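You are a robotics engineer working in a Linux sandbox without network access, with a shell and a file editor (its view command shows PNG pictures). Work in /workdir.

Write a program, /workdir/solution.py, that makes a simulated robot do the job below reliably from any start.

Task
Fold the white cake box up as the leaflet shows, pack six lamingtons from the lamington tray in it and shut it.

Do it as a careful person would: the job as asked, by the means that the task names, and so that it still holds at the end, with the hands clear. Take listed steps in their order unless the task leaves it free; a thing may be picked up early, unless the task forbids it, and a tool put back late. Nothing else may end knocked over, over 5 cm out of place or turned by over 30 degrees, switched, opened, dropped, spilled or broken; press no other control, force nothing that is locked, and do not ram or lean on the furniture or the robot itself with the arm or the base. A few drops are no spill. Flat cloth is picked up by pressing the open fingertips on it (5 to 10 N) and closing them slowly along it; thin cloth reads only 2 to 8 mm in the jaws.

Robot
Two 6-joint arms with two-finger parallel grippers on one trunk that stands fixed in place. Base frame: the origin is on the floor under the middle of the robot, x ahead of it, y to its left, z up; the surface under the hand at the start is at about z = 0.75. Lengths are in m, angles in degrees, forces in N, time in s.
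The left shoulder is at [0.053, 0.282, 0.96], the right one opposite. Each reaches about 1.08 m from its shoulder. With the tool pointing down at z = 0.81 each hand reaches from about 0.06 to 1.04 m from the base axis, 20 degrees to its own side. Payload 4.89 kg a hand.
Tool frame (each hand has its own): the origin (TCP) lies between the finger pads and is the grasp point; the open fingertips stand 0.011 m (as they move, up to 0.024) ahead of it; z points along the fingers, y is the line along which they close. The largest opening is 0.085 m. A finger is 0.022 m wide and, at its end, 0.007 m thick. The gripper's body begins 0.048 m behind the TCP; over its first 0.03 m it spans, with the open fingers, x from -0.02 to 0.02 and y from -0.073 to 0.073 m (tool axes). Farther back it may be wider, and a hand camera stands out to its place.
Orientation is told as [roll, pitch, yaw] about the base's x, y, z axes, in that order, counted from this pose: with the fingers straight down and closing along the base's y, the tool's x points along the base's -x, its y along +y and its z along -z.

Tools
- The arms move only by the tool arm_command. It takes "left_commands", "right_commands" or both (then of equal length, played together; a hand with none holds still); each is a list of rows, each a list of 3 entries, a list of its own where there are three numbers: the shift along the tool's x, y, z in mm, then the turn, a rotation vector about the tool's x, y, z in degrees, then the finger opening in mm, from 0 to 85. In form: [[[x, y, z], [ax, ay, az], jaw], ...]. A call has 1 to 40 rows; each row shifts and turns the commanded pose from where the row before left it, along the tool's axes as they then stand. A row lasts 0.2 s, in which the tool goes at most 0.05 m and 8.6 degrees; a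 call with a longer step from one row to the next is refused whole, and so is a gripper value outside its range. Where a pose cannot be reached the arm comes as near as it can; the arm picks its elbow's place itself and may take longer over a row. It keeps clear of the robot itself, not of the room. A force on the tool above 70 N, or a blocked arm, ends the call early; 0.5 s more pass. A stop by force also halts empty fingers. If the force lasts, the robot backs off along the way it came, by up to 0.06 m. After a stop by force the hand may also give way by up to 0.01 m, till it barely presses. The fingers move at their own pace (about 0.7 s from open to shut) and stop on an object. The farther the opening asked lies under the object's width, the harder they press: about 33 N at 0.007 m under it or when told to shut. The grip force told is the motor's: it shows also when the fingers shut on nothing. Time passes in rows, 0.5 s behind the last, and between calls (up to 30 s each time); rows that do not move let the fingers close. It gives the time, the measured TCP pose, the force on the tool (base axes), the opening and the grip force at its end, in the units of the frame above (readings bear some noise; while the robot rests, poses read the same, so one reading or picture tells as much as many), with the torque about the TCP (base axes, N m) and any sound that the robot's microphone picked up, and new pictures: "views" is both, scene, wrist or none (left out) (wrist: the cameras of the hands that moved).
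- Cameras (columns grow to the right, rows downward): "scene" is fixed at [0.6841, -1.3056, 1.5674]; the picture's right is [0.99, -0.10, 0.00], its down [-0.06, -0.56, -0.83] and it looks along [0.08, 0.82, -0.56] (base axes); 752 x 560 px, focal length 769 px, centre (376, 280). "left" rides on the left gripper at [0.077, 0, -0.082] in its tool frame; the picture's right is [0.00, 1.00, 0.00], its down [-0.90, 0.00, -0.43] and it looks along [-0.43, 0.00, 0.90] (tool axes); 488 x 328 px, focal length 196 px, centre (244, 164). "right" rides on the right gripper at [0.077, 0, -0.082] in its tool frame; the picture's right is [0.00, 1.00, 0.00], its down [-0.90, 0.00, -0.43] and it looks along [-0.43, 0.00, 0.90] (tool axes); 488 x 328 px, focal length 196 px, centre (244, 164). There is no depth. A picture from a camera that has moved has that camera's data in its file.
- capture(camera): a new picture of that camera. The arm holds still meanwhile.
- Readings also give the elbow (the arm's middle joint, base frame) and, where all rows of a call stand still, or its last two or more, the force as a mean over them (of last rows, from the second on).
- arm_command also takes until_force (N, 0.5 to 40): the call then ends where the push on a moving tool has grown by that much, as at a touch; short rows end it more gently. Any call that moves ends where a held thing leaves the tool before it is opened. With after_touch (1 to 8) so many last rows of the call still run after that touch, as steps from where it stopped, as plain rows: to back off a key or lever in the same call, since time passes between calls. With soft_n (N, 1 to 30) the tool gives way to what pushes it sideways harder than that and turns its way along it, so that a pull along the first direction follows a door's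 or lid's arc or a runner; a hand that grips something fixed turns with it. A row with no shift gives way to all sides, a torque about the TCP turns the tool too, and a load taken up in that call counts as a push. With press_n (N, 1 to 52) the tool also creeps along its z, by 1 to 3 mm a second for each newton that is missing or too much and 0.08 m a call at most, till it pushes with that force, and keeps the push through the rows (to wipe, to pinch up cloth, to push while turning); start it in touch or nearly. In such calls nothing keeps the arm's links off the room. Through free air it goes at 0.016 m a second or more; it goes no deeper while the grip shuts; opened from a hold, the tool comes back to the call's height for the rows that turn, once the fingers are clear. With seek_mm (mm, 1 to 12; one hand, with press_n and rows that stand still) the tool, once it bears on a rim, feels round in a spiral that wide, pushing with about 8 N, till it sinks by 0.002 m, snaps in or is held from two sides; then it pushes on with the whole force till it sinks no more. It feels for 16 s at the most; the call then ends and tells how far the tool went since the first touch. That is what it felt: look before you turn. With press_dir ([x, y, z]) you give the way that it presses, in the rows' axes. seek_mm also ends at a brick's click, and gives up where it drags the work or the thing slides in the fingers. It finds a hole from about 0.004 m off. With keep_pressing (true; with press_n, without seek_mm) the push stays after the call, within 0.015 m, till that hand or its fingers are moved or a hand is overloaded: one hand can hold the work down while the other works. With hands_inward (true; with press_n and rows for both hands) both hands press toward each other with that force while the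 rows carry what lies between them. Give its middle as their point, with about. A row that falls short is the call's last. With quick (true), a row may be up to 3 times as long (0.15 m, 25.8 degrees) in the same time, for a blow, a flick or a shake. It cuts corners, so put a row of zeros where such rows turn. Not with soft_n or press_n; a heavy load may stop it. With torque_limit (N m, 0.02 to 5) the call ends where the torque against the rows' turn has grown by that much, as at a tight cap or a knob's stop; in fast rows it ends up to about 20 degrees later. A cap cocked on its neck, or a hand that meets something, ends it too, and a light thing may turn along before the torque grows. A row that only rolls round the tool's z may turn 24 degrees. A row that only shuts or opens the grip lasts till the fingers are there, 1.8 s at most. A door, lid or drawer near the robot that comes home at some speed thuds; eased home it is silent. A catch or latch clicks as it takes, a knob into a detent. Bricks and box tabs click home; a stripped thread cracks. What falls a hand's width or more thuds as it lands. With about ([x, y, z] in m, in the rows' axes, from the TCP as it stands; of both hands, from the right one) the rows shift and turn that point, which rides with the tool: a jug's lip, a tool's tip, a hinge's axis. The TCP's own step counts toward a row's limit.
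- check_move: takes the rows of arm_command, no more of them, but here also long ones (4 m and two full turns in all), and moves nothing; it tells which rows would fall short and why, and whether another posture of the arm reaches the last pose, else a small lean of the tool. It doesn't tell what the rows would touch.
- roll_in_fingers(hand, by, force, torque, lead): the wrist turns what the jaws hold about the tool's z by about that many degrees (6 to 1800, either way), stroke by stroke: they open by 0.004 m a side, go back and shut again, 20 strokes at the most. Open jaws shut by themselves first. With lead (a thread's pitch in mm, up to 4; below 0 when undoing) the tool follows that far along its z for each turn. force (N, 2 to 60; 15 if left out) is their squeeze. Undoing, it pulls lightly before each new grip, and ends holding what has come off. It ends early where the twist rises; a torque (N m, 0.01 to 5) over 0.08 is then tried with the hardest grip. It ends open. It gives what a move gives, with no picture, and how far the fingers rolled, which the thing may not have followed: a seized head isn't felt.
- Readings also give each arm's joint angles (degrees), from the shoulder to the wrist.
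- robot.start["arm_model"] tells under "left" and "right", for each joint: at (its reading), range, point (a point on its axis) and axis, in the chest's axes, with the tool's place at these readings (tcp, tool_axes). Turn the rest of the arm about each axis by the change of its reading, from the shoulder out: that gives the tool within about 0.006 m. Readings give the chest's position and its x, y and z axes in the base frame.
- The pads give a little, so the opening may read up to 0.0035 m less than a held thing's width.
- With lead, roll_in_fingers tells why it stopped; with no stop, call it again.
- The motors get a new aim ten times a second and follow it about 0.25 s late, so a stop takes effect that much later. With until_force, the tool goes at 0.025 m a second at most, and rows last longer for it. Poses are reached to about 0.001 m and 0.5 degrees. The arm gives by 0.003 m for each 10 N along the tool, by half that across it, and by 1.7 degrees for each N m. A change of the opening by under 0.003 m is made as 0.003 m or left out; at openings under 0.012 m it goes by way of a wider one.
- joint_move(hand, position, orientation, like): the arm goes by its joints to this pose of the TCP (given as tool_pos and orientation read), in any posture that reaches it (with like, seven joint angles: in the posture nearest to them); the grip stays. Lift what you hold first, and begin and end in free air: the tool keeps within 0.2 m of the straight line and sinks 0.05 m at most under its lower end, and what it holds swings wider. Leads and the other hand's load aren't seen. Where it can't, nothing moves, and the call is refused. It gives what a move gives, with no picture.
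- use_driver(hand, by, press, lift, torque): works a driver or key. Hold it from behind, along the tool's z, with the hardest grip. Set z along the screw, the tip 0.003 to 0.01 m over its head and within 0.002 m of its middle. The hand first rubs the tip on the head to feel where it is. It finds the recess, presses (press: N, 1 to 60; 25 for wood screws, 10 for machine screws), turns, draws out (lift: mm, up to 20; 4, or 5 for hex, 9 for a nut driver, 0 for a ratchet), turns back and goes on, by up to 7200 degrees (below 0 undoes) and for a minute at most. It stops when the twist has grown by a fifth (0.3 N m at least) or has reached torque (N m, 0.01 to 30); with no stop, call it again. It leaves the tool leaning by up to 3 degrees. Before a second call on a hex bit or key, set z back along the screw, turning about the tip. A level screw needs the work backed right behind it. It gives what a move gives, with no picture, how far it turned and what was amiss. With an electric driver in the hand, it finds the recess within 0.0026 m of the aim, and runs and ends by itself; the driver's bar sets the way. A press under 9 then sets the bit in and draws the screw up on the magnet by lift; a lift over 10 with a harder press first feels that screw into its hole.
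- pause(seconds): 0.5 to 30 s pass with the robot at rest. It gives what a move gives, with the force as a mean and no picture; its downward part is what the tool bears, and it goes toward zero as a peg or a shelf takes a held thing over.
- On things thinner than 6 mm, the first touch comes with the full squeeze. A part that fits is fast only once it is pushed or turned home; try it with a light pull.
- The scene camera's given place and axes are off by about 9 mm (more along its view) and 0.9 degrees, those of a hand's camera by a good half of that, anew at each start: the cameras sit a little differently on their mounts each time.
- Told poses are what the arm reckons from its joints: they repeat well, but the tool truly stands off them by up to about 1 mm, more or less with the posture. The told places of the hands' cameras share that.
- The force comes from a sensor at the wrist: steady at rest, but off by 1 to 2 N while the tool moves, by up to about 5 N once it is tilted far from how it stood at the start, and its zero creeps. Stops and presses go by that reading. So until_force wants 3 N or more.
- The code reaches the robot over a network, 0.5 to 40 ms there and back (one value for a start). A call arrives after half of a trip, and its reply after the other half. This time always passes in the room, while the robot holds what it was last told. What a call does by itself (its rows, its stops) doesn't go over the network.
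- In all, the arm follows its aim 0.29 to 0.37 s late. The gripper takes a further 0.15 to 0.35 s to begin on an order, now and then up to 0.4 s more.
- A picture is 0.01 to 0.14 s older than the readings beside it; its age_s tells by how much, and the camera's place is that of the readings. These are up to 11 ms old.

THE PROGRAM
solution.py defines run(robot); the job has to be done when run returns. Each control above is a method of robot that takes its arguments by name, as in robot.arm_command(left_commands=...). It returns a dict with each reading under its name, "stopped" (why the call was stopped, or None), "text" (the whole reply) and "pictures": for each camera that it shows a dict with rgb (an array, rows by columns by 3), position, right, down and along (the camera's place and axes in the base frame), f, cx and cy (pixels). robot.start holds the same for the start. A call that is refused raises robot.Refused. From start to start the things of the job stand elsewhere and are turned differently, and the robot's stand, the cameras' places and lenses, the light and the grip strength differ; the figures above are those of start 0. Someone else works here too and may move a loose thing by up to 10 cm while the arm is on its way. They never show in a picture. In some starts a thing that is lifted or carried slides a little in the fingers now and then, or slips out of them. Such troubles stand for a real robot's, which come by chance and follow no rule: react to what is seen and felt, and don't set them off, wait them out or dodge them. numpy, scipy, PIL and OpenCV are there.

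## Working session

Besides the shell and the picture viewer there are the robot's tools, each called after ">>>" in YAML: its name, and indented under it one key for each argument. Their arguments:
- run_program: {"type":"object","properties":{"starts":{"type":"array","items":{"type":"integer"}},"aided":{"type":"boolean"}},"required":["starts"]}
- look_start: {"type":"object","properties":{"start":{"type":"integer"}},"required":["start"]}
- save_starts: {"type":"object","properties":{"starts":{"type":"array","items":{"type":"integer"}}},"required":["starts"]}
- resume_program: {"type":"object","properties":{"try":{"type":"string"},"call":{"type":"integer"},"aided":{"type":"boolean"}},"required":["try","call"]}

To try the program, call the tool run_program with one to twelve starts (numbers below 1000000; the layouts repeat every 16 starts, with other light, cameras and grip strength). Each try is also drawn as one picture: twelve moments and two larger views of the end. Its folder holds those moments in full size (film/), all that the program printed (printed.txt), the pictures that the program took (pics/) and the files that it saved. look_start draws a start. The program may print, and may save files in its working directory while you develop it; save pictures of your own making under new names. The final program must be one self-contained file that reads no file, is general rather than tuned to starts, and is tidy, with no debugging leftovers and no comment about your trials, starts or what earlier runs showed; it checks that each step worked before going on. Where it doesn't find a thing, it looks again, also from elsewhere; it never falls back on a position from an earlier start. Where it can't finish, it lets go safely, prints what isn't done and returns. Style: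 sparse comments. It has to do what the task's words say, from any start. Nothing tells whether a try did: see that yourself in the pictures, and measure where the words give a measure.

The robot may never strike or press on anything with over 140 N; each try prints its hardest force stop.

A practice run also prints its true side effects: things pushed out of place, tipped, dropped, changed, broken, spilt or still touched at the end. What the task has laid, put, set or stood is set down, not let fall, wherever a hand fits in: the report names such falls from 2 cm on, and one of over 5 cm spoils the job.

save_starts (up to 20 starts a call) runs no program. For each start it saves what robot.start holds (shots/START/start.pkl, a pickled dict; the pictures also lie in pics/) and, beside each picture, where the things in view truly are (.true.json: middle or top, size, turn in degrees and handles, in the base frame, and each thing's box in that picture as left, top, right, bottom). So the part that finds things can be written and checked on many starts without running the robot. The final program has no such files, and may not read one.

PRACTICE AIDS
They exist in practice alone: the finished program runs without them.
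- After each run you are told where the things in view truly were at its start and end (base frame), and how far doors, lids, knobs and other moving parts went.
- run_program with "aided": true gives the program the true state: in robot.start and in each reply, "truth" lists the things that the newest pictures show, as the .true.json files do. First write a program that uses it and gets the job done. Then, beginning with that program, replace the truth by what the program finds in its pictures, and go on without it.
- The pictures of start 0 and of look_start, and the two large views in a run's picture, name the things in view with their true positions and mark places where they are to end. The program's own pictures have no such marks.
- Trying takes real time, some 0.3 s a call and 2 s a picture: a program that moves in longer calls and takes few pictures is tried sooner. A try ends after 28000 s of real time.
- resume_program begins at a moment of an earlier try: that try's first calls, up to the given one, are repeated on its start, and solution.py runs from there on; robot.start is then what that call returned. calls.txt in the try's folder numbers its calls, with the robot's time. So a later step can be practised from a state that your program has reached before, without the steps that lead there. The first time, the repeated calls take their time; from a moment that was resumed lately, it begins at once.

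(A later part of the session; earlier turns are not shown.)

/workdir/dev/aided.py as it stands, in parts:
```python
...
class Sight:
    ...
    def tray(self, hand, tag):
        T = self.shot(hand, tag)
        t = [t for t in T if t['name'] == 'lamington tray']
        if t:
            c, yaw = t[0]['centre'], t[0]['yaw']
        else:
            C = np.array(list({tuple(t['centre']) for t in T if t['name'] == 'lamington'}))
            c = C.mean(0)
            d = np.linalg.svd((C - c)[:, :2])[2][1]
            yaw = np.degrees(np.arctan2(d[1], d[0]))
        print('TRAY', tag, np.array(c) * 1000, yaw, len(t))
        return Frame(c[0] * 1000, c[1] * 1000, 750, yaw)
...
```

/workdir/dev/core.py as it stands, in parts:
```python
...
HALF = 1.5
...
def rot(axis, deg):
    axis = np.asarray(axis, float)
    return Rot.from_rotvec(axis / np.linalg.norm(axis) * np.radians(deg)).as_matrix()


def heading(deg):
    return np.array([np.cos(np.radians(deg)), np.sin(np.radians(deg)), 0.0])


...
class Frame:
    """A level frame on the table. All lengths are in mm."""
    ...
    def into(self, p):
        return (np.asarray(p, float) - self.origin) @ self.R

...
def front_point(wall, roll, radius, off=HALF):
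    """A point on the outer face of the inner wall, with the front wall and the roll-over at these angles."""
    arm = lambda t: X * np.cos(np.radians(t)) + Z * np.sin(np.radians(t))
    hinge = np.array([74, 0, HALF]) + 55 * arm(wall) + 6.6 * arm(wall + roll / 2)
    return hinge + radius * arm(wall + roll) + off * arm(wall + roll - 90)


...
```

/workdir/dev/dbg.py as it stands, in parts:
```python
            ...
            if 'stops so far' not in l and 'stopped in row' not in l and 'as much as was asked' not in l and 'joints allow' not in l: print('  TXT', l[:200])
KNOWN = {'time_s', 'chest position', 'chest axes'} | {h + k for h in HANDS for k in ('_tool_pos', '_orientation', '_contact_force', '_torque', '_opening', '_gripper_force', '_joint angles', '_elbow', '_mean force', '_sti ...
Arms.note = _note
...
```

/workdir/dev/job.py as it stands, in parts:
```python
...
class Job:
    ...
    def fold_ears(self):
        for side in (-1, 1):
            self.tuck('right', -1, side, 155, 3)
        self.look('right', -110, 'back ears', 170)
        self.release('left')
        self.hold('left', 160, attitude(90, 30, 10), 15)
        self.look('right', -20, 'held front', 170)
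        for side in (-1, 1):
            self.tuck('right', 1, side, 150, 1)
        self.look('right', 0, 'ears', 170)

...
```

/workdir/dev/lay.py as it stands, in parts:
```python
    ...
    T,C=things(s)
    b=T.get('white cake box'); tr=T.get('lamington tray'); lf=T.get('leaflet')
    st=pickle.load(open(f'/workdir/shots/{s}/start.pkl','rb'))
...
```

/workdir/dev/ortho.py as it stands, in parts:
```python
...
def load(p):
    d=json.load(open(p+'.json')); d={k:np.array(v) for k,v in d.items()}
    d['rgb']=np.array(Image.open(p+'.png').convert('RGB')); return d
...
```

View /tmp/a.png

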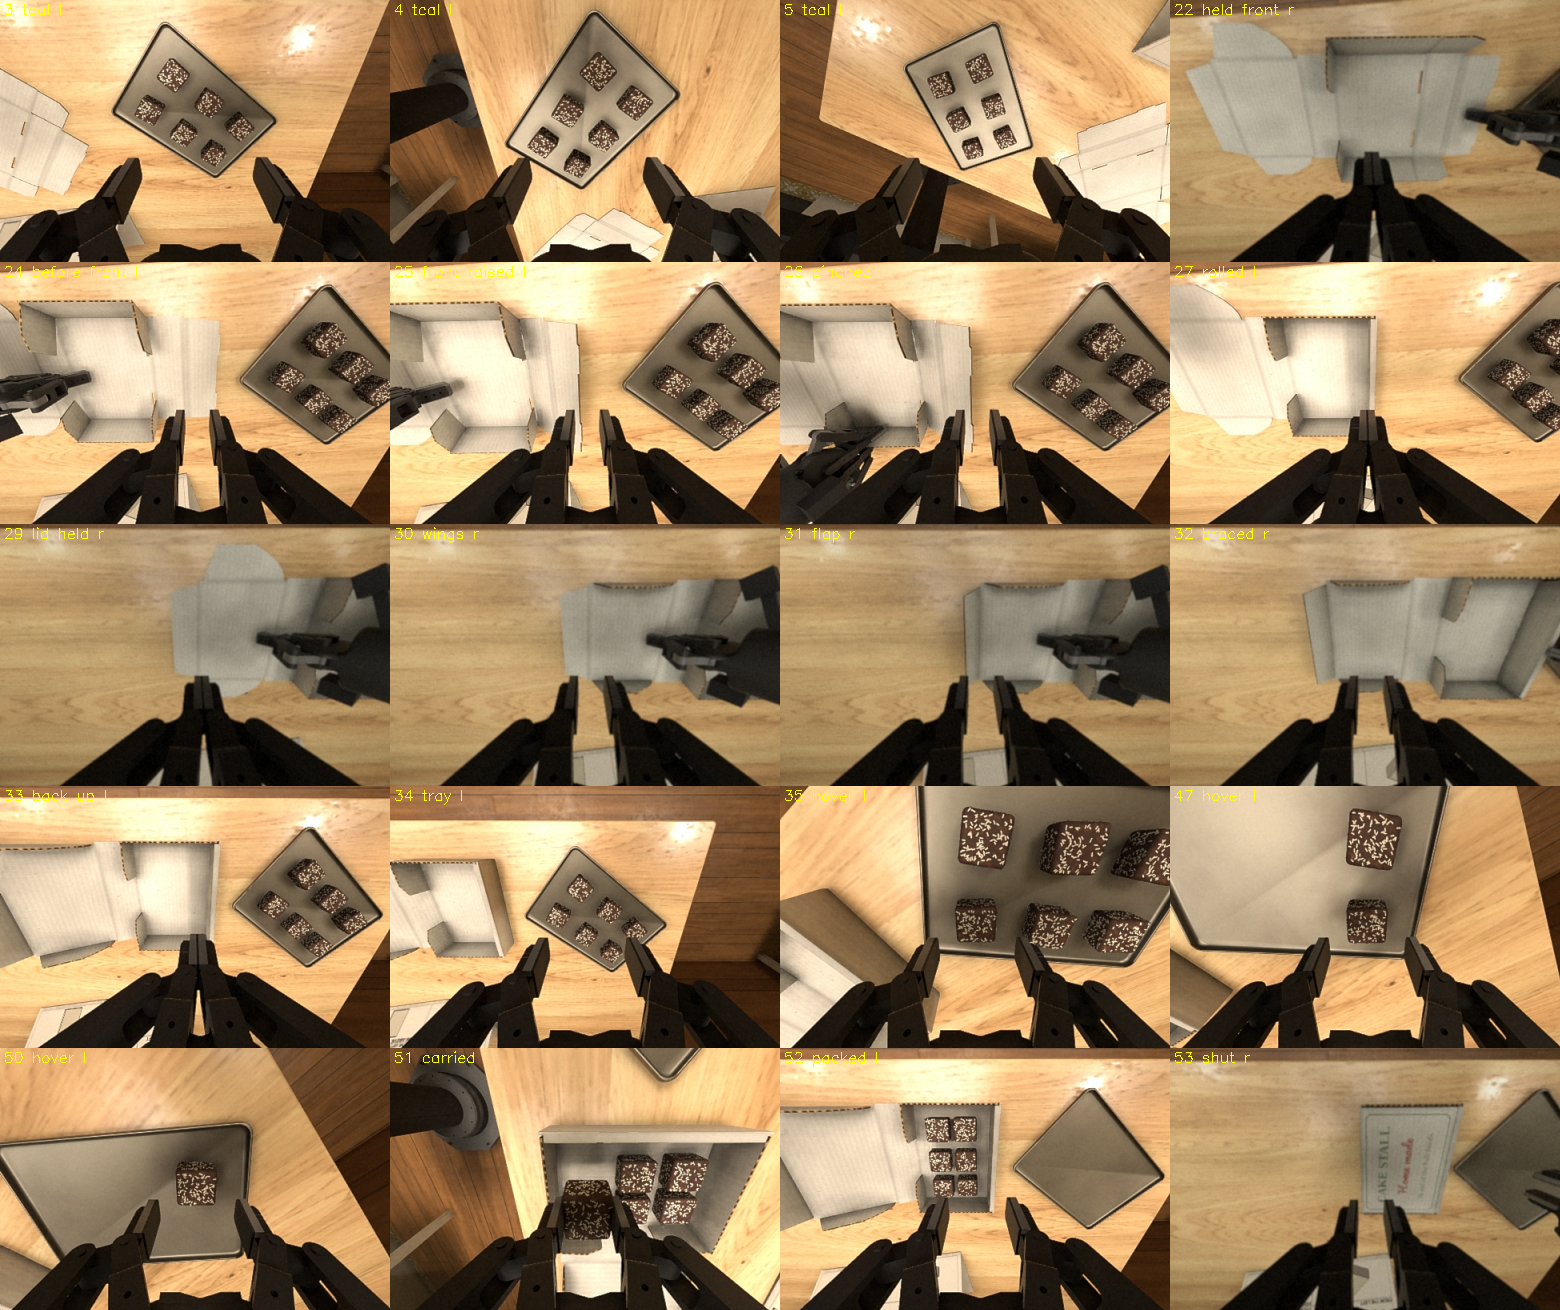

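```bash
cd /workdir; cat > dev/model.py <<'EOF'
TABLE = 750.0


def unit(v):
    return v / np.linalg.norm(v, axis=-1, keepdims=True)


def wrap(deg, period=360.0):
    return (deg + period / 2) % period - period / 2


def taper(*steps):
    """An outline that is the same left and right, from (length, half width) pairs."""
    return [(s, -t) for s, t in steps] + [(s, t) for s, t in steps[::-1]]


class Shape:
    """Convex panels, each hinged to an earlier one: name -> (parent, place, heading, outline).

    A state is a dict of x, y, z, yaw and the fold angle of each panel."""

    def __init__(self, panels, half=0.0, spacing=5.0):
        self.panels, self.half, self.names = panels, half, list(panels)
        self.turned = {name: rot(Z, panel[2]) for name, panel in panels.items()}
        self.corners = [np.array(panel[3], float) for panel in panels.values()]
        self.walls = np.zeros((len(panels), max(map(len, self.corners)), 3))
        samples = []
        for i, corners in enumerate(self.corners):
            for j, (a, b) in enumerate(zip(corners, np.roll(corners, -1, axis=0))):
                normal = unit(np.array([b[1] - a[1], a[0] - b[0]]))
                normal *= np.sign(normal @ (a - corners.mean(axis=0)))
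                self.walls[i, j] = *normal, -normal @ a
                n = int(round(np.linalg.norm(b - a) / spacing))
                samples += [(i, *(a + (b - a) * (k + 0.5) / n), *normal) for k in range(n)]
        samples = np.array(samples)
        self.owner, self.spot, self.normal = samples[:, 0].astype(int), samples[:, 1:3], samples[:, 3:]
        flat = self.frames(dict(x=0, y=0, z=0, yaw=0))
        beside = self.points(flat, self.spot + self.normal * 0.8, 0.0)
        self.cut = np.isinf(self.hits(flat, Z * 1e4, beside)) & (half > 0)

    def frames(self, state):
        R, p = {None: rot(Z, state['yaw'])}, {None: np.array([state['x'], state['y'], state['z']], float)}
        for name, (parent, place, _, _) in self.panels.items():
            c, s = np.cos(np.radians(state.get(name, 0.0))), np.sin(np.radians(state.get(name, 0.0)))
            p[name] = p[parent] + R[parent] @ place
            R[name] = R[parent] @ self.turned[name] @ np.array([[c, 0, -s], [0, 1, 0], [s, 0, c]])
        return np.array([R[n] for n in self.names]), np.array([p[n] for n in self.names])

    def points(self, frames, spot, lift):
        R, p = frames
        return p[self.owner] + np.einsum('nij,nj->ni', R[self.owner], np.c_[spot, lift + 0 * self.owner])

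    def hits(self, frames, eye, points):
        """How far along each ray the first panel lies; the point itself is at 1."""
        R, p = frames
        start, ray = np.einsum('pi,pij->pj', eye - p, R)[:, None], (points - eye) @ R
        t = -start[..., 2] / (ray[..., 2] + 1e-9)
        at = start + t[..., None] * ray
        at[..., 2] = 1
        inside = (at @ self.walls.transpose(0, 2, 1)).max(axis=2) <= 0
        return np.where(inside & (t > 0), t, np.inf).min(axis=0)

    def edges(self, state, view):
        """The edge samples that should show, their faces' side, their pixels and their outward normals there."""
        frames = R, p = self.frames(state)
        side = np.sign(np.einsum('pi,pi->p', view.eye - p, R[:, :, 2]))[self.owner]
        at = self.points(frames, self.spot, side * self.half)
        out = self.points(frames, self.spot + self.normal, side * self.half) - at
        face, back = R[self.owner, :, 2] * side[:, None], unit(view.eye - at)
        cut = self.cut & (np.sum(out * back, axis=1) > 0.5)
        slant = np.sum(face * back, axis=1)
        bare = np.isinf(self.hits(frames, view.eye, at + out * 1.5 / np.maximum(slant, 0.2)[:, None] - face * self.half))
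        shown = self.hits(frames, view.eye, at) > 0.985
        pixel = view.project(at)
        along = unit(view.project(at + np.cross(face, out)) - pixel + 1e-9)
        normal = along[:, ::-1] * [1, -1]
        normal *= np.sign(np.sum(normal * (view.project(at + out - face * cut[:, None]) - pixel), axis=1))[:, None]
        keep = shown & (cut | bare & (slant > 0.2)) & (view.sample(view.usable, pixel) > 0.5)
        return keep, side * self.half, pixel, normal

    def polygons(self, state):
        return [p + corners @ R[:, :2].T for R, p, corners in zip(*self.frames(state), self.corners)]


def block(length, width, height, spacing):
    panels = {'top': (None, (0, 0, height), 0, taper((-length / 2, width / 2), (length / 2, width / 2)))}
    for k in range(4):
        far, wide = (width, length) if k % 2 else (length, width)
        panels[k] = ('top', heading(90 * k) * far / 2, 90 * k, taper((0, wide / 2), (height, wide / 2)))
    return Shape(panels, 0.0, spacing)


def blank():
    panels = {
        'base': (None, (0, 0, HALF), 0, taper((-74, 96.5), (74, 96.5))),
        'front': ('base', (74, 0, 0), 0, taper((0, 96.5), (55, 96.5))),
        'ridge': ('front', (55, 0, 0), 0, taper((0, 93), (6.6, 93))),
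        'inner': ('ridge', (6.6, 0, 0), 0, taper((0, 93), (51.4, 93))),
        'back': ('base', (-74, 0, 0), 180, taper((0, 96.5), (55, 96.5))),
        'lid': ('back', (55, 0, 0), 0, taper((0, 94), (138, 94))),
        'flap': ('lid', (138, 0, 0), 0, taper((0, 88), (46, 76)))}
    ear = [(0, 3.5), (58, 3.5), (58, 41.5), (39, 51.5), (0, 51.5)]
    wing = [(0, 6), (9, 7.5), (18, 13), (27.5, 23), (37, 38), (47, 56), (47, 110.5), (0, 129.5)]
    for side in (-1, 1):
        panels['side', side] = ('base', (0, side * 96.5, 0), side * 90, taper((0, 71), (55, 71)))
        panels['wing', side] = ('lid', (0, -side * 92.5, 0), -side * 90, [(d, side * s) for d, s in wing])
        for end in (-1, 1):
            panels['ear', side, end] = (('side', side), (0, -side * end * 71, 0), -side * end * 90, [(s, side * end * t) for s, t in ear])
    return Shape(panels, HALF)


BOX, TRAY, CAKE = blank(), block(190, 270, 12, 6.0), block(40, 40, 30, 3.0)
SOLID = {k: -90.0 for k in range(4)}


class View:
    """A picture, and what the fits read from it."""

    def __init__(self, picture, mount):
        self.picture, self.rgb = picture, picture['rgb'].astype(np.float32)
        self.remount(mount)
        red, _, blue = cv2.split(cv2.GaussianBlur(self.rgb, (0, 0), 0.8))
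        ratio = cv2.blur(blue, (3, 3)) / (cv2.blur(red, (3, 3)) + 1)
        wood = (red > np.percentile(red, 55)) & (ratio < 0.7)
        self.light = np.median(red[wood]) if wood.any() else 200.0
        limit = (np.median(ratio[wood]) if wood.any() else 0.55) + 0.14
        self.pale = (blue - limit * red) / (cv2.GaussianBlur(red, (0, 0), 5) + 0.1 * self.light) / 0.14
        dark = cv2.morphologyEx(np.uint8(red < 0.22 * self.light), cv2.MORPH_OPEN, np.ones((6, 6)))
        self.usable = np.float32(cv2.dilate(dark, np.ones((7, 7))) == 0)
        self.usable[:3] = self.usable[-3:] = self.usable[:, :3] = self.usable[:, -3:] = 0
        self.plain = np.clip((ratio - limit) / 0.06, -1, 1) * self.usable

    def remount(self, mount):
        axes = np.array([self.picture[k] for k in ('right', 'down', 'along')], float)
        self.eye = np.array(self.picture['position']) * 1000 + mount[:3] @ axes
        self.axes = Rot.from_rotvec(mount[3:], degrees=True).as_matrix() @ axes

    def project(self, points):
        d = (points - self.eye) @ self.axes.T
        return d[..., :2] / np.maximum(d[..., 2:], 1e-3) * self.picture['f'] + [self.picture['cx'] - 0.5, self.picture['cy'] - 0.5]

    def sample(self, image, pixels):
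        grid = np.float32(np.clip(pixels, -1e4, 1e4)).reshape(len(pixels), -1, 2)
        return cv2.remap(image, grid, None, cv2.INTER_LINEAR).reshape(pixels.shape[:-1])

    def steps(self, image, pixel, normal, offsets):
        """How much the image falls across each edge, at these offsets along its normal."""
        at = pixel[:, None] + offsets[:, None] * normal[:, None]
        along = normal[:, None, ::-1] * [1.5, -1.5]
        side = lambda s: sum(self.sample(image, at + s * normal[:, None] + k * along) for k in (-1, 0, 1)) / 3
        return (side(-1.5) - side(1.5)) * self.sample(self.usable, at)


def match(shape, state, view, channel, reach):
    """The edge samples for which the picture has an edge within reach, and where it lies."""
    keep, lift, pixel, normal = shape.edges(state, view)
    offsets = np.arange(-reach - 1, reach + 1.1, 0.5)
    fall = view.steps(getattr(view, channel), pixel, normal, offsets)
    best = np.argmax(fall * (1 - 0.5 * (offsets / (reach + 1)) ** 2), axis=1)
    peak = fall[np.arange(len(best)), best]
    weight = np.maximum(fall - 0.6 * peak[:, None], 0) * (np.abs(offsets - offsets[best][:, None]) <= 2) + 1e-9
    offset = weight @ offsets / weight.sum(axis=1)
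    found = keep & (peak > 0.35) & (np.abs(offset) < reach)
    return found, keep, lift, pixel + normal * offset[:, None], normal, np.minimum(peak, 1.2)


def fit(shape, state, views, spread, channel='pale', reaches=(9, 6, 4, 3, 2.5), mount=None):
    """Move the state's keys in `spread`, and a camera's mount if given, onto the pictures' edges.

    Gives the state, the mount and the share of the expected edges that was found."""
    keys = list(spread)
    start = np.array([state.get(k, 0.0) for k in keys] + ([] if mount is None else list(mount)))
    sigma = np.array(list(spread.values()) + ([] if mount is None else [4.0] * 3 + [0.45] * 3))

    def unpack(x):
        if mount is not None:
            for view in views:
                view.remount(x[-6:])
        return {**state, **dict(zip(keys, x))}

    def misses(x):
        frames = shape.frames(unpack(x))
        return np.concatenate([np.sum((view.project(shape.points(frames, shape.spot, lift)) - target) * normal, axis=1)[found]
                               for view, (found, _, lift, target, normal, _) in zip(views, matches)])

    x = start.copy()
    for reach in reaches:
        matches = [match(shape, unpack(x), view, channel, reach) for view in views]
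        miss, strength = misses(x), np.concatenate([m[5][m[0]] for m in matches])
        J = np.array([(misses(x + d) - miss) / 0.05 for d in np.eye(len(x)) * 0.05]).T
        step = np.zeros(len(x))
        for scale in (reach / 2, reach / 3, reach / 4):
            w = 0.5 * strength / (1 + ((miss + J @ step) / scale) ** 2)
            step = np.linalg.solve(J.T * w @ J + np.diag(sigma ** -2.0), (start - x) / sigma ** 2 - J.T @ (w * miss))
        x = x + step
    share = np.sum(np.abs(miss + J @ step) < 1.5) / max(sum(m[1].sum() for m in matches), 20)
    return unpack(x), x[-6:], share


def scan(shape, state, view, key, values):
    """The value of one angle at which the most edges are borne out."""
    def score(value):
        keep, _, pixel, normal = shape.edges({**state, key: value}, view)
        fall = view.steps(view.pale, pixel[keep], normal[keep], np.array([-1.0, 0.0, 1.0])).max(axis=1) if keep.any() else np.zeros(1)
        return np.sum(np.clip(fall / 0.8, 0, 1) - 0.3)
    return max(values, key=score)


def search(shape, state, views, reach, turns, cell=5.0):
    """The place and turn near a state at which the shape best covers what is not wood; also how well, up to 1."""
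    size = int(max(np.abs(p - [state['x'], state['y'], state['z']]).max() for p in shape.polygons(state)) * 1.2 / cell) + 12
    n = int(reach / cell) + size
    grid = np.stack(np.meshgrid(*[np.arange(-n, n + 1) * cell] * 2, [0.0]), axis=-1)[:, :, 0] + [state['x'], state['y'], state['z']]
    ground = np.clip(sum(view.sample(view.plain, view.project(grid)) for view in views), -1, 1)
    eye, best = views[0].eye, (-1.0, state)
    for turn in turns:
        mask, turned = np.zeros((2 * size + 1,) * 2, np.uint8), {**state, 'yaw': state['yaw'] + turn}
        for p in shape.polygons(turned):
            shadow = eye + (p - eye) * ((state['z'] - eye[2]) / (p[:, 2:] - eye[2]))
            cv2.fillPoly(mask, [np.int32(((shadow[:, :2] - [state['x'], state['y']]) / cell + size) * 8)], 1, shift=3)
        kernel = np.float32(mask) - cv2.GaussianBlur(np.float32(mask), (0, 0), 15 / cell)
        score = cv2.matchTemplate(ground, kernel, cv2.TM_CCORR) / np.abs(kernel).sum()
        _, top, _, (i, j) = cv2.minMaxLoc(score)
        if top > best[0]:
            best = top, {**turned, 'x': grid[j + size, i + size, 0], 'y': grid[j + size, i + size, 1]}
    return best[::-1]


EOF
cat > dev/vt.py <<'EOF'
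import pickle, glob, sys, time
src = open('/workdir/dev/core.py').read() + open('/workdir/dev/model.py').read()
exec(src)
np.set_printoptions(suppress=True, precision=1, linewidth=200)
NAMES = {'front wall': 'front', 'wall top': 'ridge', 'inner wall': 'inner', 'back wall': 'back', 'lid': 'lid', 'lid flap': 'flap'}
for n, s in (('left', -1), ('right', 1)):
    NAMES[n + ' side'] = ('side', s); NAMES[n + ' lid wing'] = ('wing', s)
    NAMES[n + ' front ear'] = ('ear', s, 1); NAMES[n + ' back ear'] = ('ear', s, -1)
def looks(run):
    out, state, tray = [], dict(z=750.0), None
    for f in sorted(glob.glob(f'/workdir/runs/{run}/look_*.pkl')):
        d = pickle.load(open(f, 'rb')); state = dict(state); d['fresh'] = set()
        for t in d['truth']:
            if t['name'] == 'white cake box':
                state.update(x=t['centre'][0] * 1000, y=t['centre'][1] * 1000, yaw=(t['yaw'] - 90) % 360); d['fresh'].add('x')
            elif t['name'][15:] in NAMES and 'now' in t:
                state[NAMES[t['name'][15:]]] = t['now']; d['fresh'].add(NAMES[t['name'][15:]])
            elif t['name'] == 'lamington tray':
                tray = dict(x=t['centre'][0] * 1000, y=t['centre'][1] * 1000, z=750.0, yaw=t['yaw'], **{}) | SOLID
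        d['state'], d['tray'], d['id'] = state, tray, int(f[-7:-4])
        d['cakes'] = list({tuple(t['centre']): dict(x=t['centre'][0] * 1000, y=t['centre'][1] * 1000, z=t['centre'][2] * 1000 - 15, yaw=t['yaw']) | SOLID for t in d['truth'] if t['name'] == 'lamington'}.values())
        out.append(d)
    return out
def draw(shape, state, view, channel='pale', k=2, base=None, label=''):
    im = cv2.resize(np.ascontiguousarray(view.picture['rgb'][:, :, ::-1]), None, fx=k, fy=k, interpolation=cv2.INTER_CUBIC) if base is None else base
    found, keep, lift, target, normal, peak = match(shape, state, view, channel, 2.5)
    pixel = shape.edges(state, view)[2]
    for p, f, kk in zip(pixel, found, keep):
        if kk: cv2.circle(im, tuple(np.int32(((p + .5) * k - .5) * 16)), 16, (0, 200, 0) if f else (0, 0, 255), -1, cv2.LINE_AA, 4)
    cv2.putText(im, label, (3, 14), 0, .5, (255, 255, 0), 1)
    return im
def tile(ims, cols, out='/tmp/a.png'):
    while len(ims) % cols: ims.append(ims[0] * 0)
    cv2.imwrite(out, np.vstack([np.hstack(ims[i:i + cols]) for i in range(0, len(ims), cols)]))
POSE = dict(x=30.0, y=30.0, yaw=10.0)
def err(a, b): return np.array([a['x'] - b['x'], a['y'] - b['y'], wrap(a['yaw'] - b['yaw'])])
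EOF
cat > dev/t1.py <<'EOF'
exec(open('/workdir/dev/vt.py').read())
M = {}
for run in ('040_start6', '042_start6', '042_start0', '042_start3'):
    L = looks(run)
    for hand, pre, shape, key in (('right', 'cal', BOX, 'state'), ('left', 'lcal', BOX, 'state'), ('left', 'tcal', TRAY, 'tray')):
        ds = [d for d in L if d['tag'].startswith(pre)]
        if not ds: continue
        t = time.time()
        V = [View(d['pic'], np.zeros(6)) for d in ds]
        s, m, share = fit(shape, ds[0][key], V, POSE, reaches=(12, 9, 6, 4, 3, 2.5, 2.5), mount=np.zeros(6))
        print(run, hand, pre, err(s, ds[0][key]), np.round(m[:3], 1), np.round(m[3:] * 10, 1), f'{share:.2f} {time.time() - t:.1f}s')
        if shape is BOX: M[run, hand] = m, s, ds
pickle.dump({k: v[0] for k, v in M.items()}, open('/workdir/dev/mounts.pkl', 'wb'))
m, s, ds = M['042_start3', 'right']
F = Frame(s['x'], s['y'], 753, s['yaw']); k = 3
U, Vv = np.meshgrid(np.arange(-325, 200, 1 / k), np.arange(162, -162, -1 / k))
P = F.out(np.stack([U, Vv, 0 * U], -1)); acc, w = 0, 1e-6
for d in ds:
    v = View(d['pic'], m); px = v.project(P)
    ww = v.sample(v.usable, px) / np.linalg.norm(P - v.eye, axis=-1) ** 6 * 1e14
    acc = acc + cv2.remap(v.rgb, np.float32(px), None, cv2.INTER_CUBIC) * ww[..., None]; w = w + ww
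im = np.uint8(np.clip(acc / w[..., None], 0, 255))[:, :, ::-1].copy()
for p in BOX.polygons(dict(x=0, y=0, z=0, yaw=0)):
    cv2.polylines(im, [np.int32(np.c_[(p[:, 0] + 325) * k, (162 - p[:, 1]) * k] * 8)], True, (255, 0, 0), 1, cv2.LINE_AA, 3)
cv2.imwrite('/tmp/a.png', im)
EOF
python3 dev/t1.py
```

```text
040_start6 right cal [-0.5 -0.5  0.3] [-2.1 -4.4 13.8] [3.7 8.4 0.4] 0.93 0.2s
040_start6 left lcal [ 0.3  2.  -0.4] [-0.3  1.4  0.3] [ 0.8 -0.4 -0.5] 0.81 0.2s
042_start6 right cal [-1.  -0.3  0.5] [-2.  -4.3 13.9] [3.3 8.3 2.7] 0.93 0.2s
042_start6 left lcal [-0.7  1.4  0. ] [-2.1  3.2 -0.1] [-1.7 -1.6  0.1] 0.77 0.2s
042_start6 left tcal [ 1.1 -0.8 -0.2] [  4.8  11.9 -10.5] [-4.2  6.7  4.4] 0.86 0.1s
042_start0 right cal [-1.1 -0.9 -0.1] [-3.1 -0.8  3. ] [1.7 0.8 1.9] 0.84 0.2s
042_start0 left lcal [-0.6  0.4 -0.4] [-1.3  1.7  0.7] [ 1.3 -0.2 -4.3] 0.81 0.2s
042_start0 left tcal [1.9 0.6 0.2] [ -0.1  13.1 -12.2] [-6.1  1.7  0.4] 0.81 0.1s
042_start3 right cal [ 1.1 -0.4 -0.2] [ -4.5  -2.9 -12.4] [1.8 3.3 4.3] 0.89 0.2s
042_start3 left lcal [ 0.1  1.  -0.1] [ 0.4 -1.5 11.6] [ 2.7 -1.6 -2. ] 0.86 0.2s
042_start3 left tcal [ 2.6  2.7 -0.2] [ 1.7  2.2 -7.2] [ 1.9 -0.3  0.6] 0.91 0.1s
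```

View /tmp/a.png

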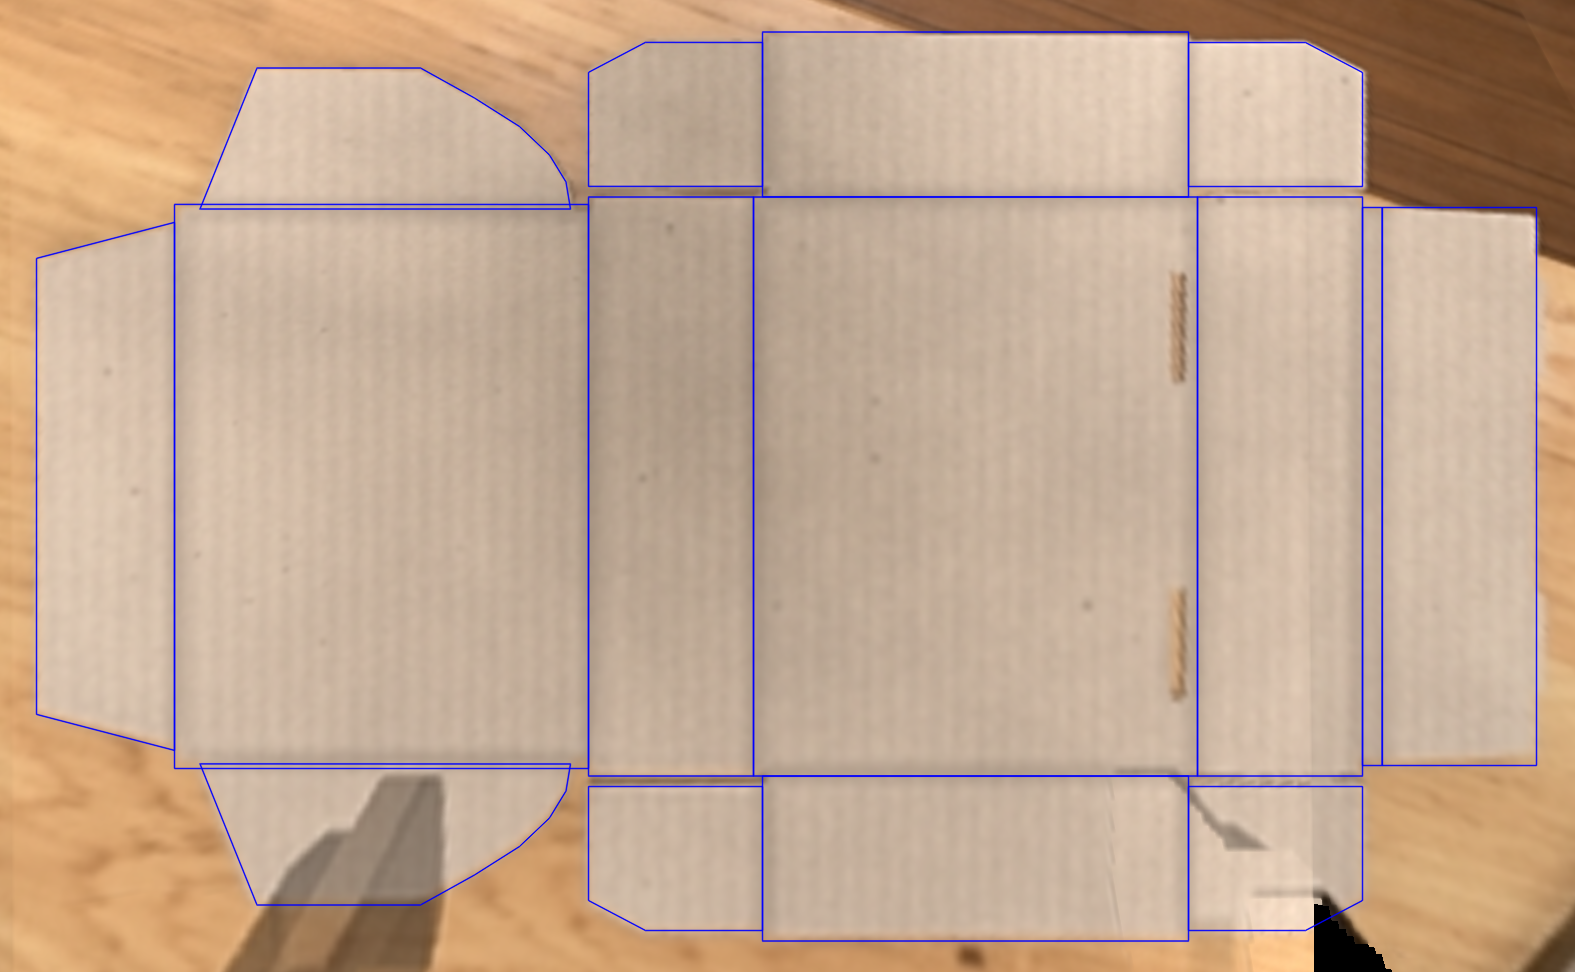

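```bash
cd /workdir; sed -i 's/taper((0, 93), (51.4, 93))/taper((0, 93), (51.4, 90.5))/; s/\[4.0\] \* 3 + \[0.45\] \* 3/[3.5, 3.5, 9.0, 0.45, 0.45, 0.45]/' dev/model.py; cat > dev/t2.py <<'EOF'
exec(open('/workdir/dev/vt.py').read())
M = pickle.load(open('/workdir/dev/mounts.pkl', 'rb'))
ims = []
for run in ('042_start6', '042_start0', '042_start3'):
    ds = [d for d in looks(run) if d['tag'] == 'tcal']
    V = [View(d['pic'], M[run, 'left']) for d in ds]
    for L in (0, 2, 4, 6):
      for H in (8, 12, 14):
        T = block(190 + L, 270 + L, H, 6.0)
        s, m, share = fit(T, ds[0]['tray'], V, POSE, reaches=(6, 4, 3, 2.5))
        s2, m, sh2 = fit(T, ds[0]['tray'], [View(d['pic'], np.zeros(6)) for d in ds], POSE, reaches=(12, 9, 6, 4, 3, 2.5, 2.5), mount=np.zeros(6))
        if H == 12 or L == 4: print(run, L, H, err(s, ds[0]['tray']), f'{share:.2f}', m[:3] - M[run, 'left'][:3], f'{sh2:.2f}')
    ims.append(draw(TRAY, ds[1]['tray'], V[1], k=3)[0:760, 250:1130][::1])
tile([cv2.resize(i, None, fx=.6, fy=.6, interpolation=cv2.INTER_AREA) for i in ims], 3)
EOF
python3 dev/t1.py >/dev/null; python3 dev/t2.py
```

```text
042_start6 0 12 [-4.6  2.  -2.6] 0.47 [  6.2   8.3 -10.7] 0.86
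042_start6 2 12 [-1.7 -1.4 -0. ] 0.54 [  6.2   9.1 -13.4] 0.83
042_start6 4 8 [-4.9  1.8 -2.8] 0.44 [  6.2   8.7 -12.5] 0.83
042_start6 4 12 [-3.4 -1.7  0.1] 0.37 [  6.2   9.9 -16.1] 0.82
042_start6 4 14 [-4.8 -1.5  0. ] 0.38 [  6.2  10.6 -17.8] 0.83
042_start6 6 12 [-4.9 -2.1  0.1] 0.36 [  6.3  10.4 -18.7] 0.83
042_start0 0 12 [-0.4 -0.5 -0. ] 0.74 [  0.5  10.9 -13.5] 0.79
042_start0 2 12 [-1.5 -0.8  0.1] 0.60 [  0.8  11.7 -16.3] 0.78
042_start0 4 8 [-0.8 -1.6 -0. ] 0.65 [  1.   11.1 -16.2] 0.80
042_start0 4 12 [-3.3 -0.8  0.1] 0.40 [  1.   12.5 -19.7] 0.81
042_start0 4 14 [-4.7 -0.3  0.1] 0.39 [  0.9  13.1 -21.5] 0.81
042_start0 6 12 [-4.9 -0.9  0.1] 0.39 [  1.3  13.1 -23. ] 0.79
042_start3 0 12 [-0.5 -0.8 -0.4] 0.64 [  1.1   3.7 -18.9] 0.91
042_start3 2 12 [-2.3 -1.2 -0.3] 0.47 [  1.2   2.1 -21.4] 0.97
042_start3 4 8 [-0.5 -2.2 -0.7] 0.58 [  1.3  -0.1 -20.1] 0.97
042_start3 4 12 [-3.7 -1.8 -0.3] 0.41 [  1.2   1.3 -23.7] 0.97
042_start3 4 14 [-5.  -1.7 -0.3] 0.41 [  1.2   2.1 -25.5] 0.97
042_start3 6 12 [-5.  -2.4 -0.3] 0.40 [  1.5   0.8 -26.1] 0.96
```

View /tmp/a.png

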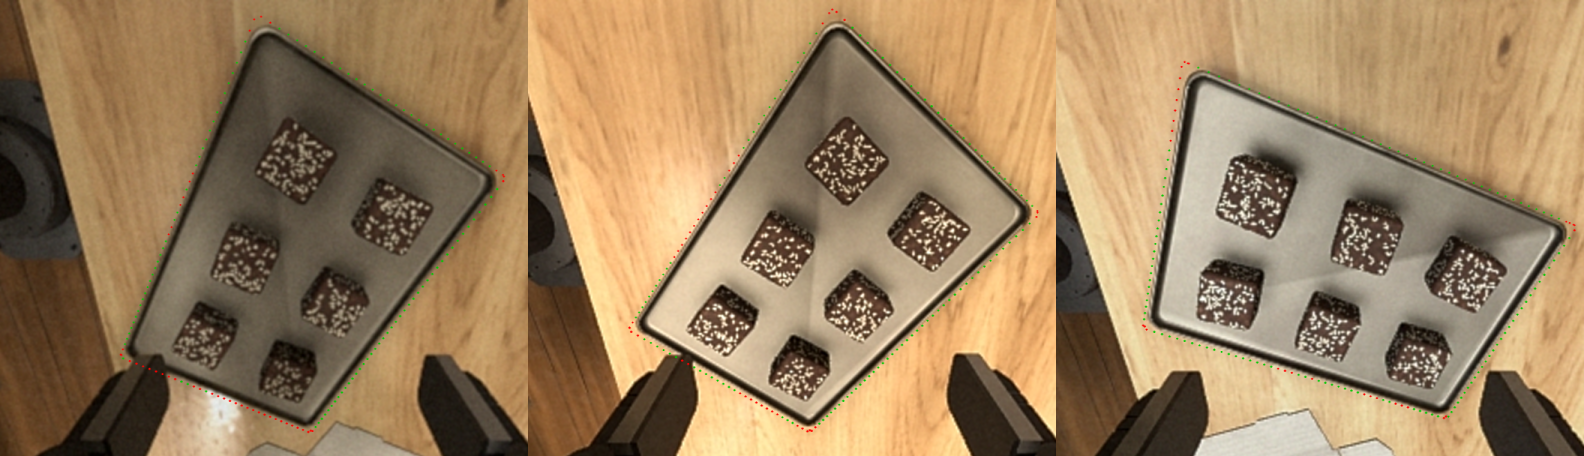

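```bash
cd /workdir; sed -i 's/for L in (0, 2, 4, 6)/for L in (-3, -5, -7, -9)/; s/for H in (8, 12, 14)/for H in (9, 12)/; s/if H == 12 or L == 4: //' dev/t2.py; python3 dev/t2.py
```

```text
042_start6 -3 9 [-3.4  2.  -1.4] 0.56 [ 6.2  6.  -4. ] 0.87
042_start6 -3 12 [-3.5  1.9 -2.2] 0.53 [ 6.2  7.  -6.7] 0.88
042_start6 -5 9 [-2.1  4.  -0.8] 0.59 [ 6.3  5.3 -1.4] 0.88
042_start6 -5 12 [-3.5  2.7 -1.3] 0.55 [ 6.3  6.3 -4.1] 0.89
042_start6 -7 9 [-1.3  4.8 -0.4] 0.75 [6.4 4.8 1.1] 0.88
042_start6 -7 12 [-2.   4.9 -0.8] 0.72 [ 6.4  5.8 -1.6] 0.88
042_start6 -9 9 [-0.3  4.3 -0.3] 0.69 [6.4 4.4 3.7] 0.87
042_start6 -9 12 [-1.6  5.5 -0.3] 0.76 [6.4 5.4 1. ] 0.88
042_start0 -3 9 [-2.7  4.4 -0.7] 0.56 [-0.1  8.8 -7. ] 0.78
042_start0 -3 12 [ 0.2  0.6 -0.3] 0.64 [-0.1  9.8 -9.6] 0.78
042_start0 -5 9 [ 0.3  7.1 -0.4] 0.73 [-0.8  8.3 -5.2] 0.76
042_start0 -5 12 [-3.1  4.6 -0.5] 0.52 [-0.8  9.4 -7.9] 0.76
042_start0 -7 9 [ 0.1  5.8 -0.3] 0.89 [-2.3  7.6 -4. ] 0.80
042_start0 -7 12 [-1.2  5.3 -0.6] 0.67 [-2.5  8.6 -6.7] 0.80
042_start0 -9 9 [ 0.6  5.4 -0.1] 0.82 [-2.3  6.7 -2.3] 0.81
042_start0 -9 12 [-0.6  5.8 -0.3] 0.83 [-2.2  7.7 -5. ] 0.81
042_start3 -3 9 [ 2.3  4.9 -0.7] 0.59 [  0.6   5.9 -12.8] 0.98
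042_start3 -3 12 [ 0.7  0.  -0.4] 0.72 [  0.5   7.  -15.5] 0.98
042_start3 -5 9 [-1.5  6.1 -0.7] 0.67 [  0.6   6.2 -10.6] 0.96
042_start3 -5 12 [ 1.   1.1 -0.3] 0.62 [  0.5   7.3 -13.3] 0.96
042_start3 -7 9 [-1.5  4.9 -0.5] 0.89 [ 0.6  5.6 -8.7] 0.88
042_start3 -7 12 [-0.4  3.9 -0.5] 0.55 [  0.6   6.7 -11.4] 0.88
042_start3 -9 9 [-1.3  4.7 -0.5] 0.88 [ 0.9  3.1 -7.3] 0.91
042_start3 -9 12 [-1.5  4.7 -0.4] 0.82 [  1.    4.  -10.1] 0.92
```

```bash
cd /workdir; cat > dev/t3.py <<'EOF'
exec(open('/workdir/dev/vt.py').read())
M = pickle.load(open('/workdir/dev/mounts.pkl', 'rb'))
ims = []
for run in ('042_start0', '042_start3'):
  ds = [d for d in looks(run) if d['tag'] == 'tcal']
  for d in ds:
    v = View(d['pic'], M[run, 'left']); s = d['tray']; k = 1.75
    F = Frame(s['x'], s['y'], 762, s['yaw'])
    U, Vv = np.meshgrid(np.arange(-150, 150, 1 / k), np.arange(110, -110, -1 / k))
    px = v.project(F.out(np.stack([-Vv, U, 0 * U], -1)))
    im = np.uint8(np.clip(cv2.remap(v.rgb, np.float32(px), None, cv2.INTER_CUBIC), 0, 255))[:, :, ::-1].copy()
    def poly(p, col):
        p = F.into(v.eye + (p - v.eye) * ((762 - v.eye[2]) / (p[:, 2:] - v.eye[2])))
        cv2.polylines(im, [np.int32(np.c_[(p[:, 1] + 150) * k, (110 + p[:, 0]) * k] * 8)], True, col, 1, cv2.LINE_AA, 3)
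    poly(TRAY.polygons(s)[0], (255, 0, 0))
    for c in d['cakes']: poly(CAKE.polygons(c)[0], (0, 255, 0))
    e = F.into(v.eye); cv2.circle(im, (int((e[1] + 150) * k), int((110 + e[0]) * k)), 4, (0, 0, 255), -1)
    ims.append(im)
tile(ims, 3)
EOF
python3 dev/t3.py
```

```text
(no output)
```

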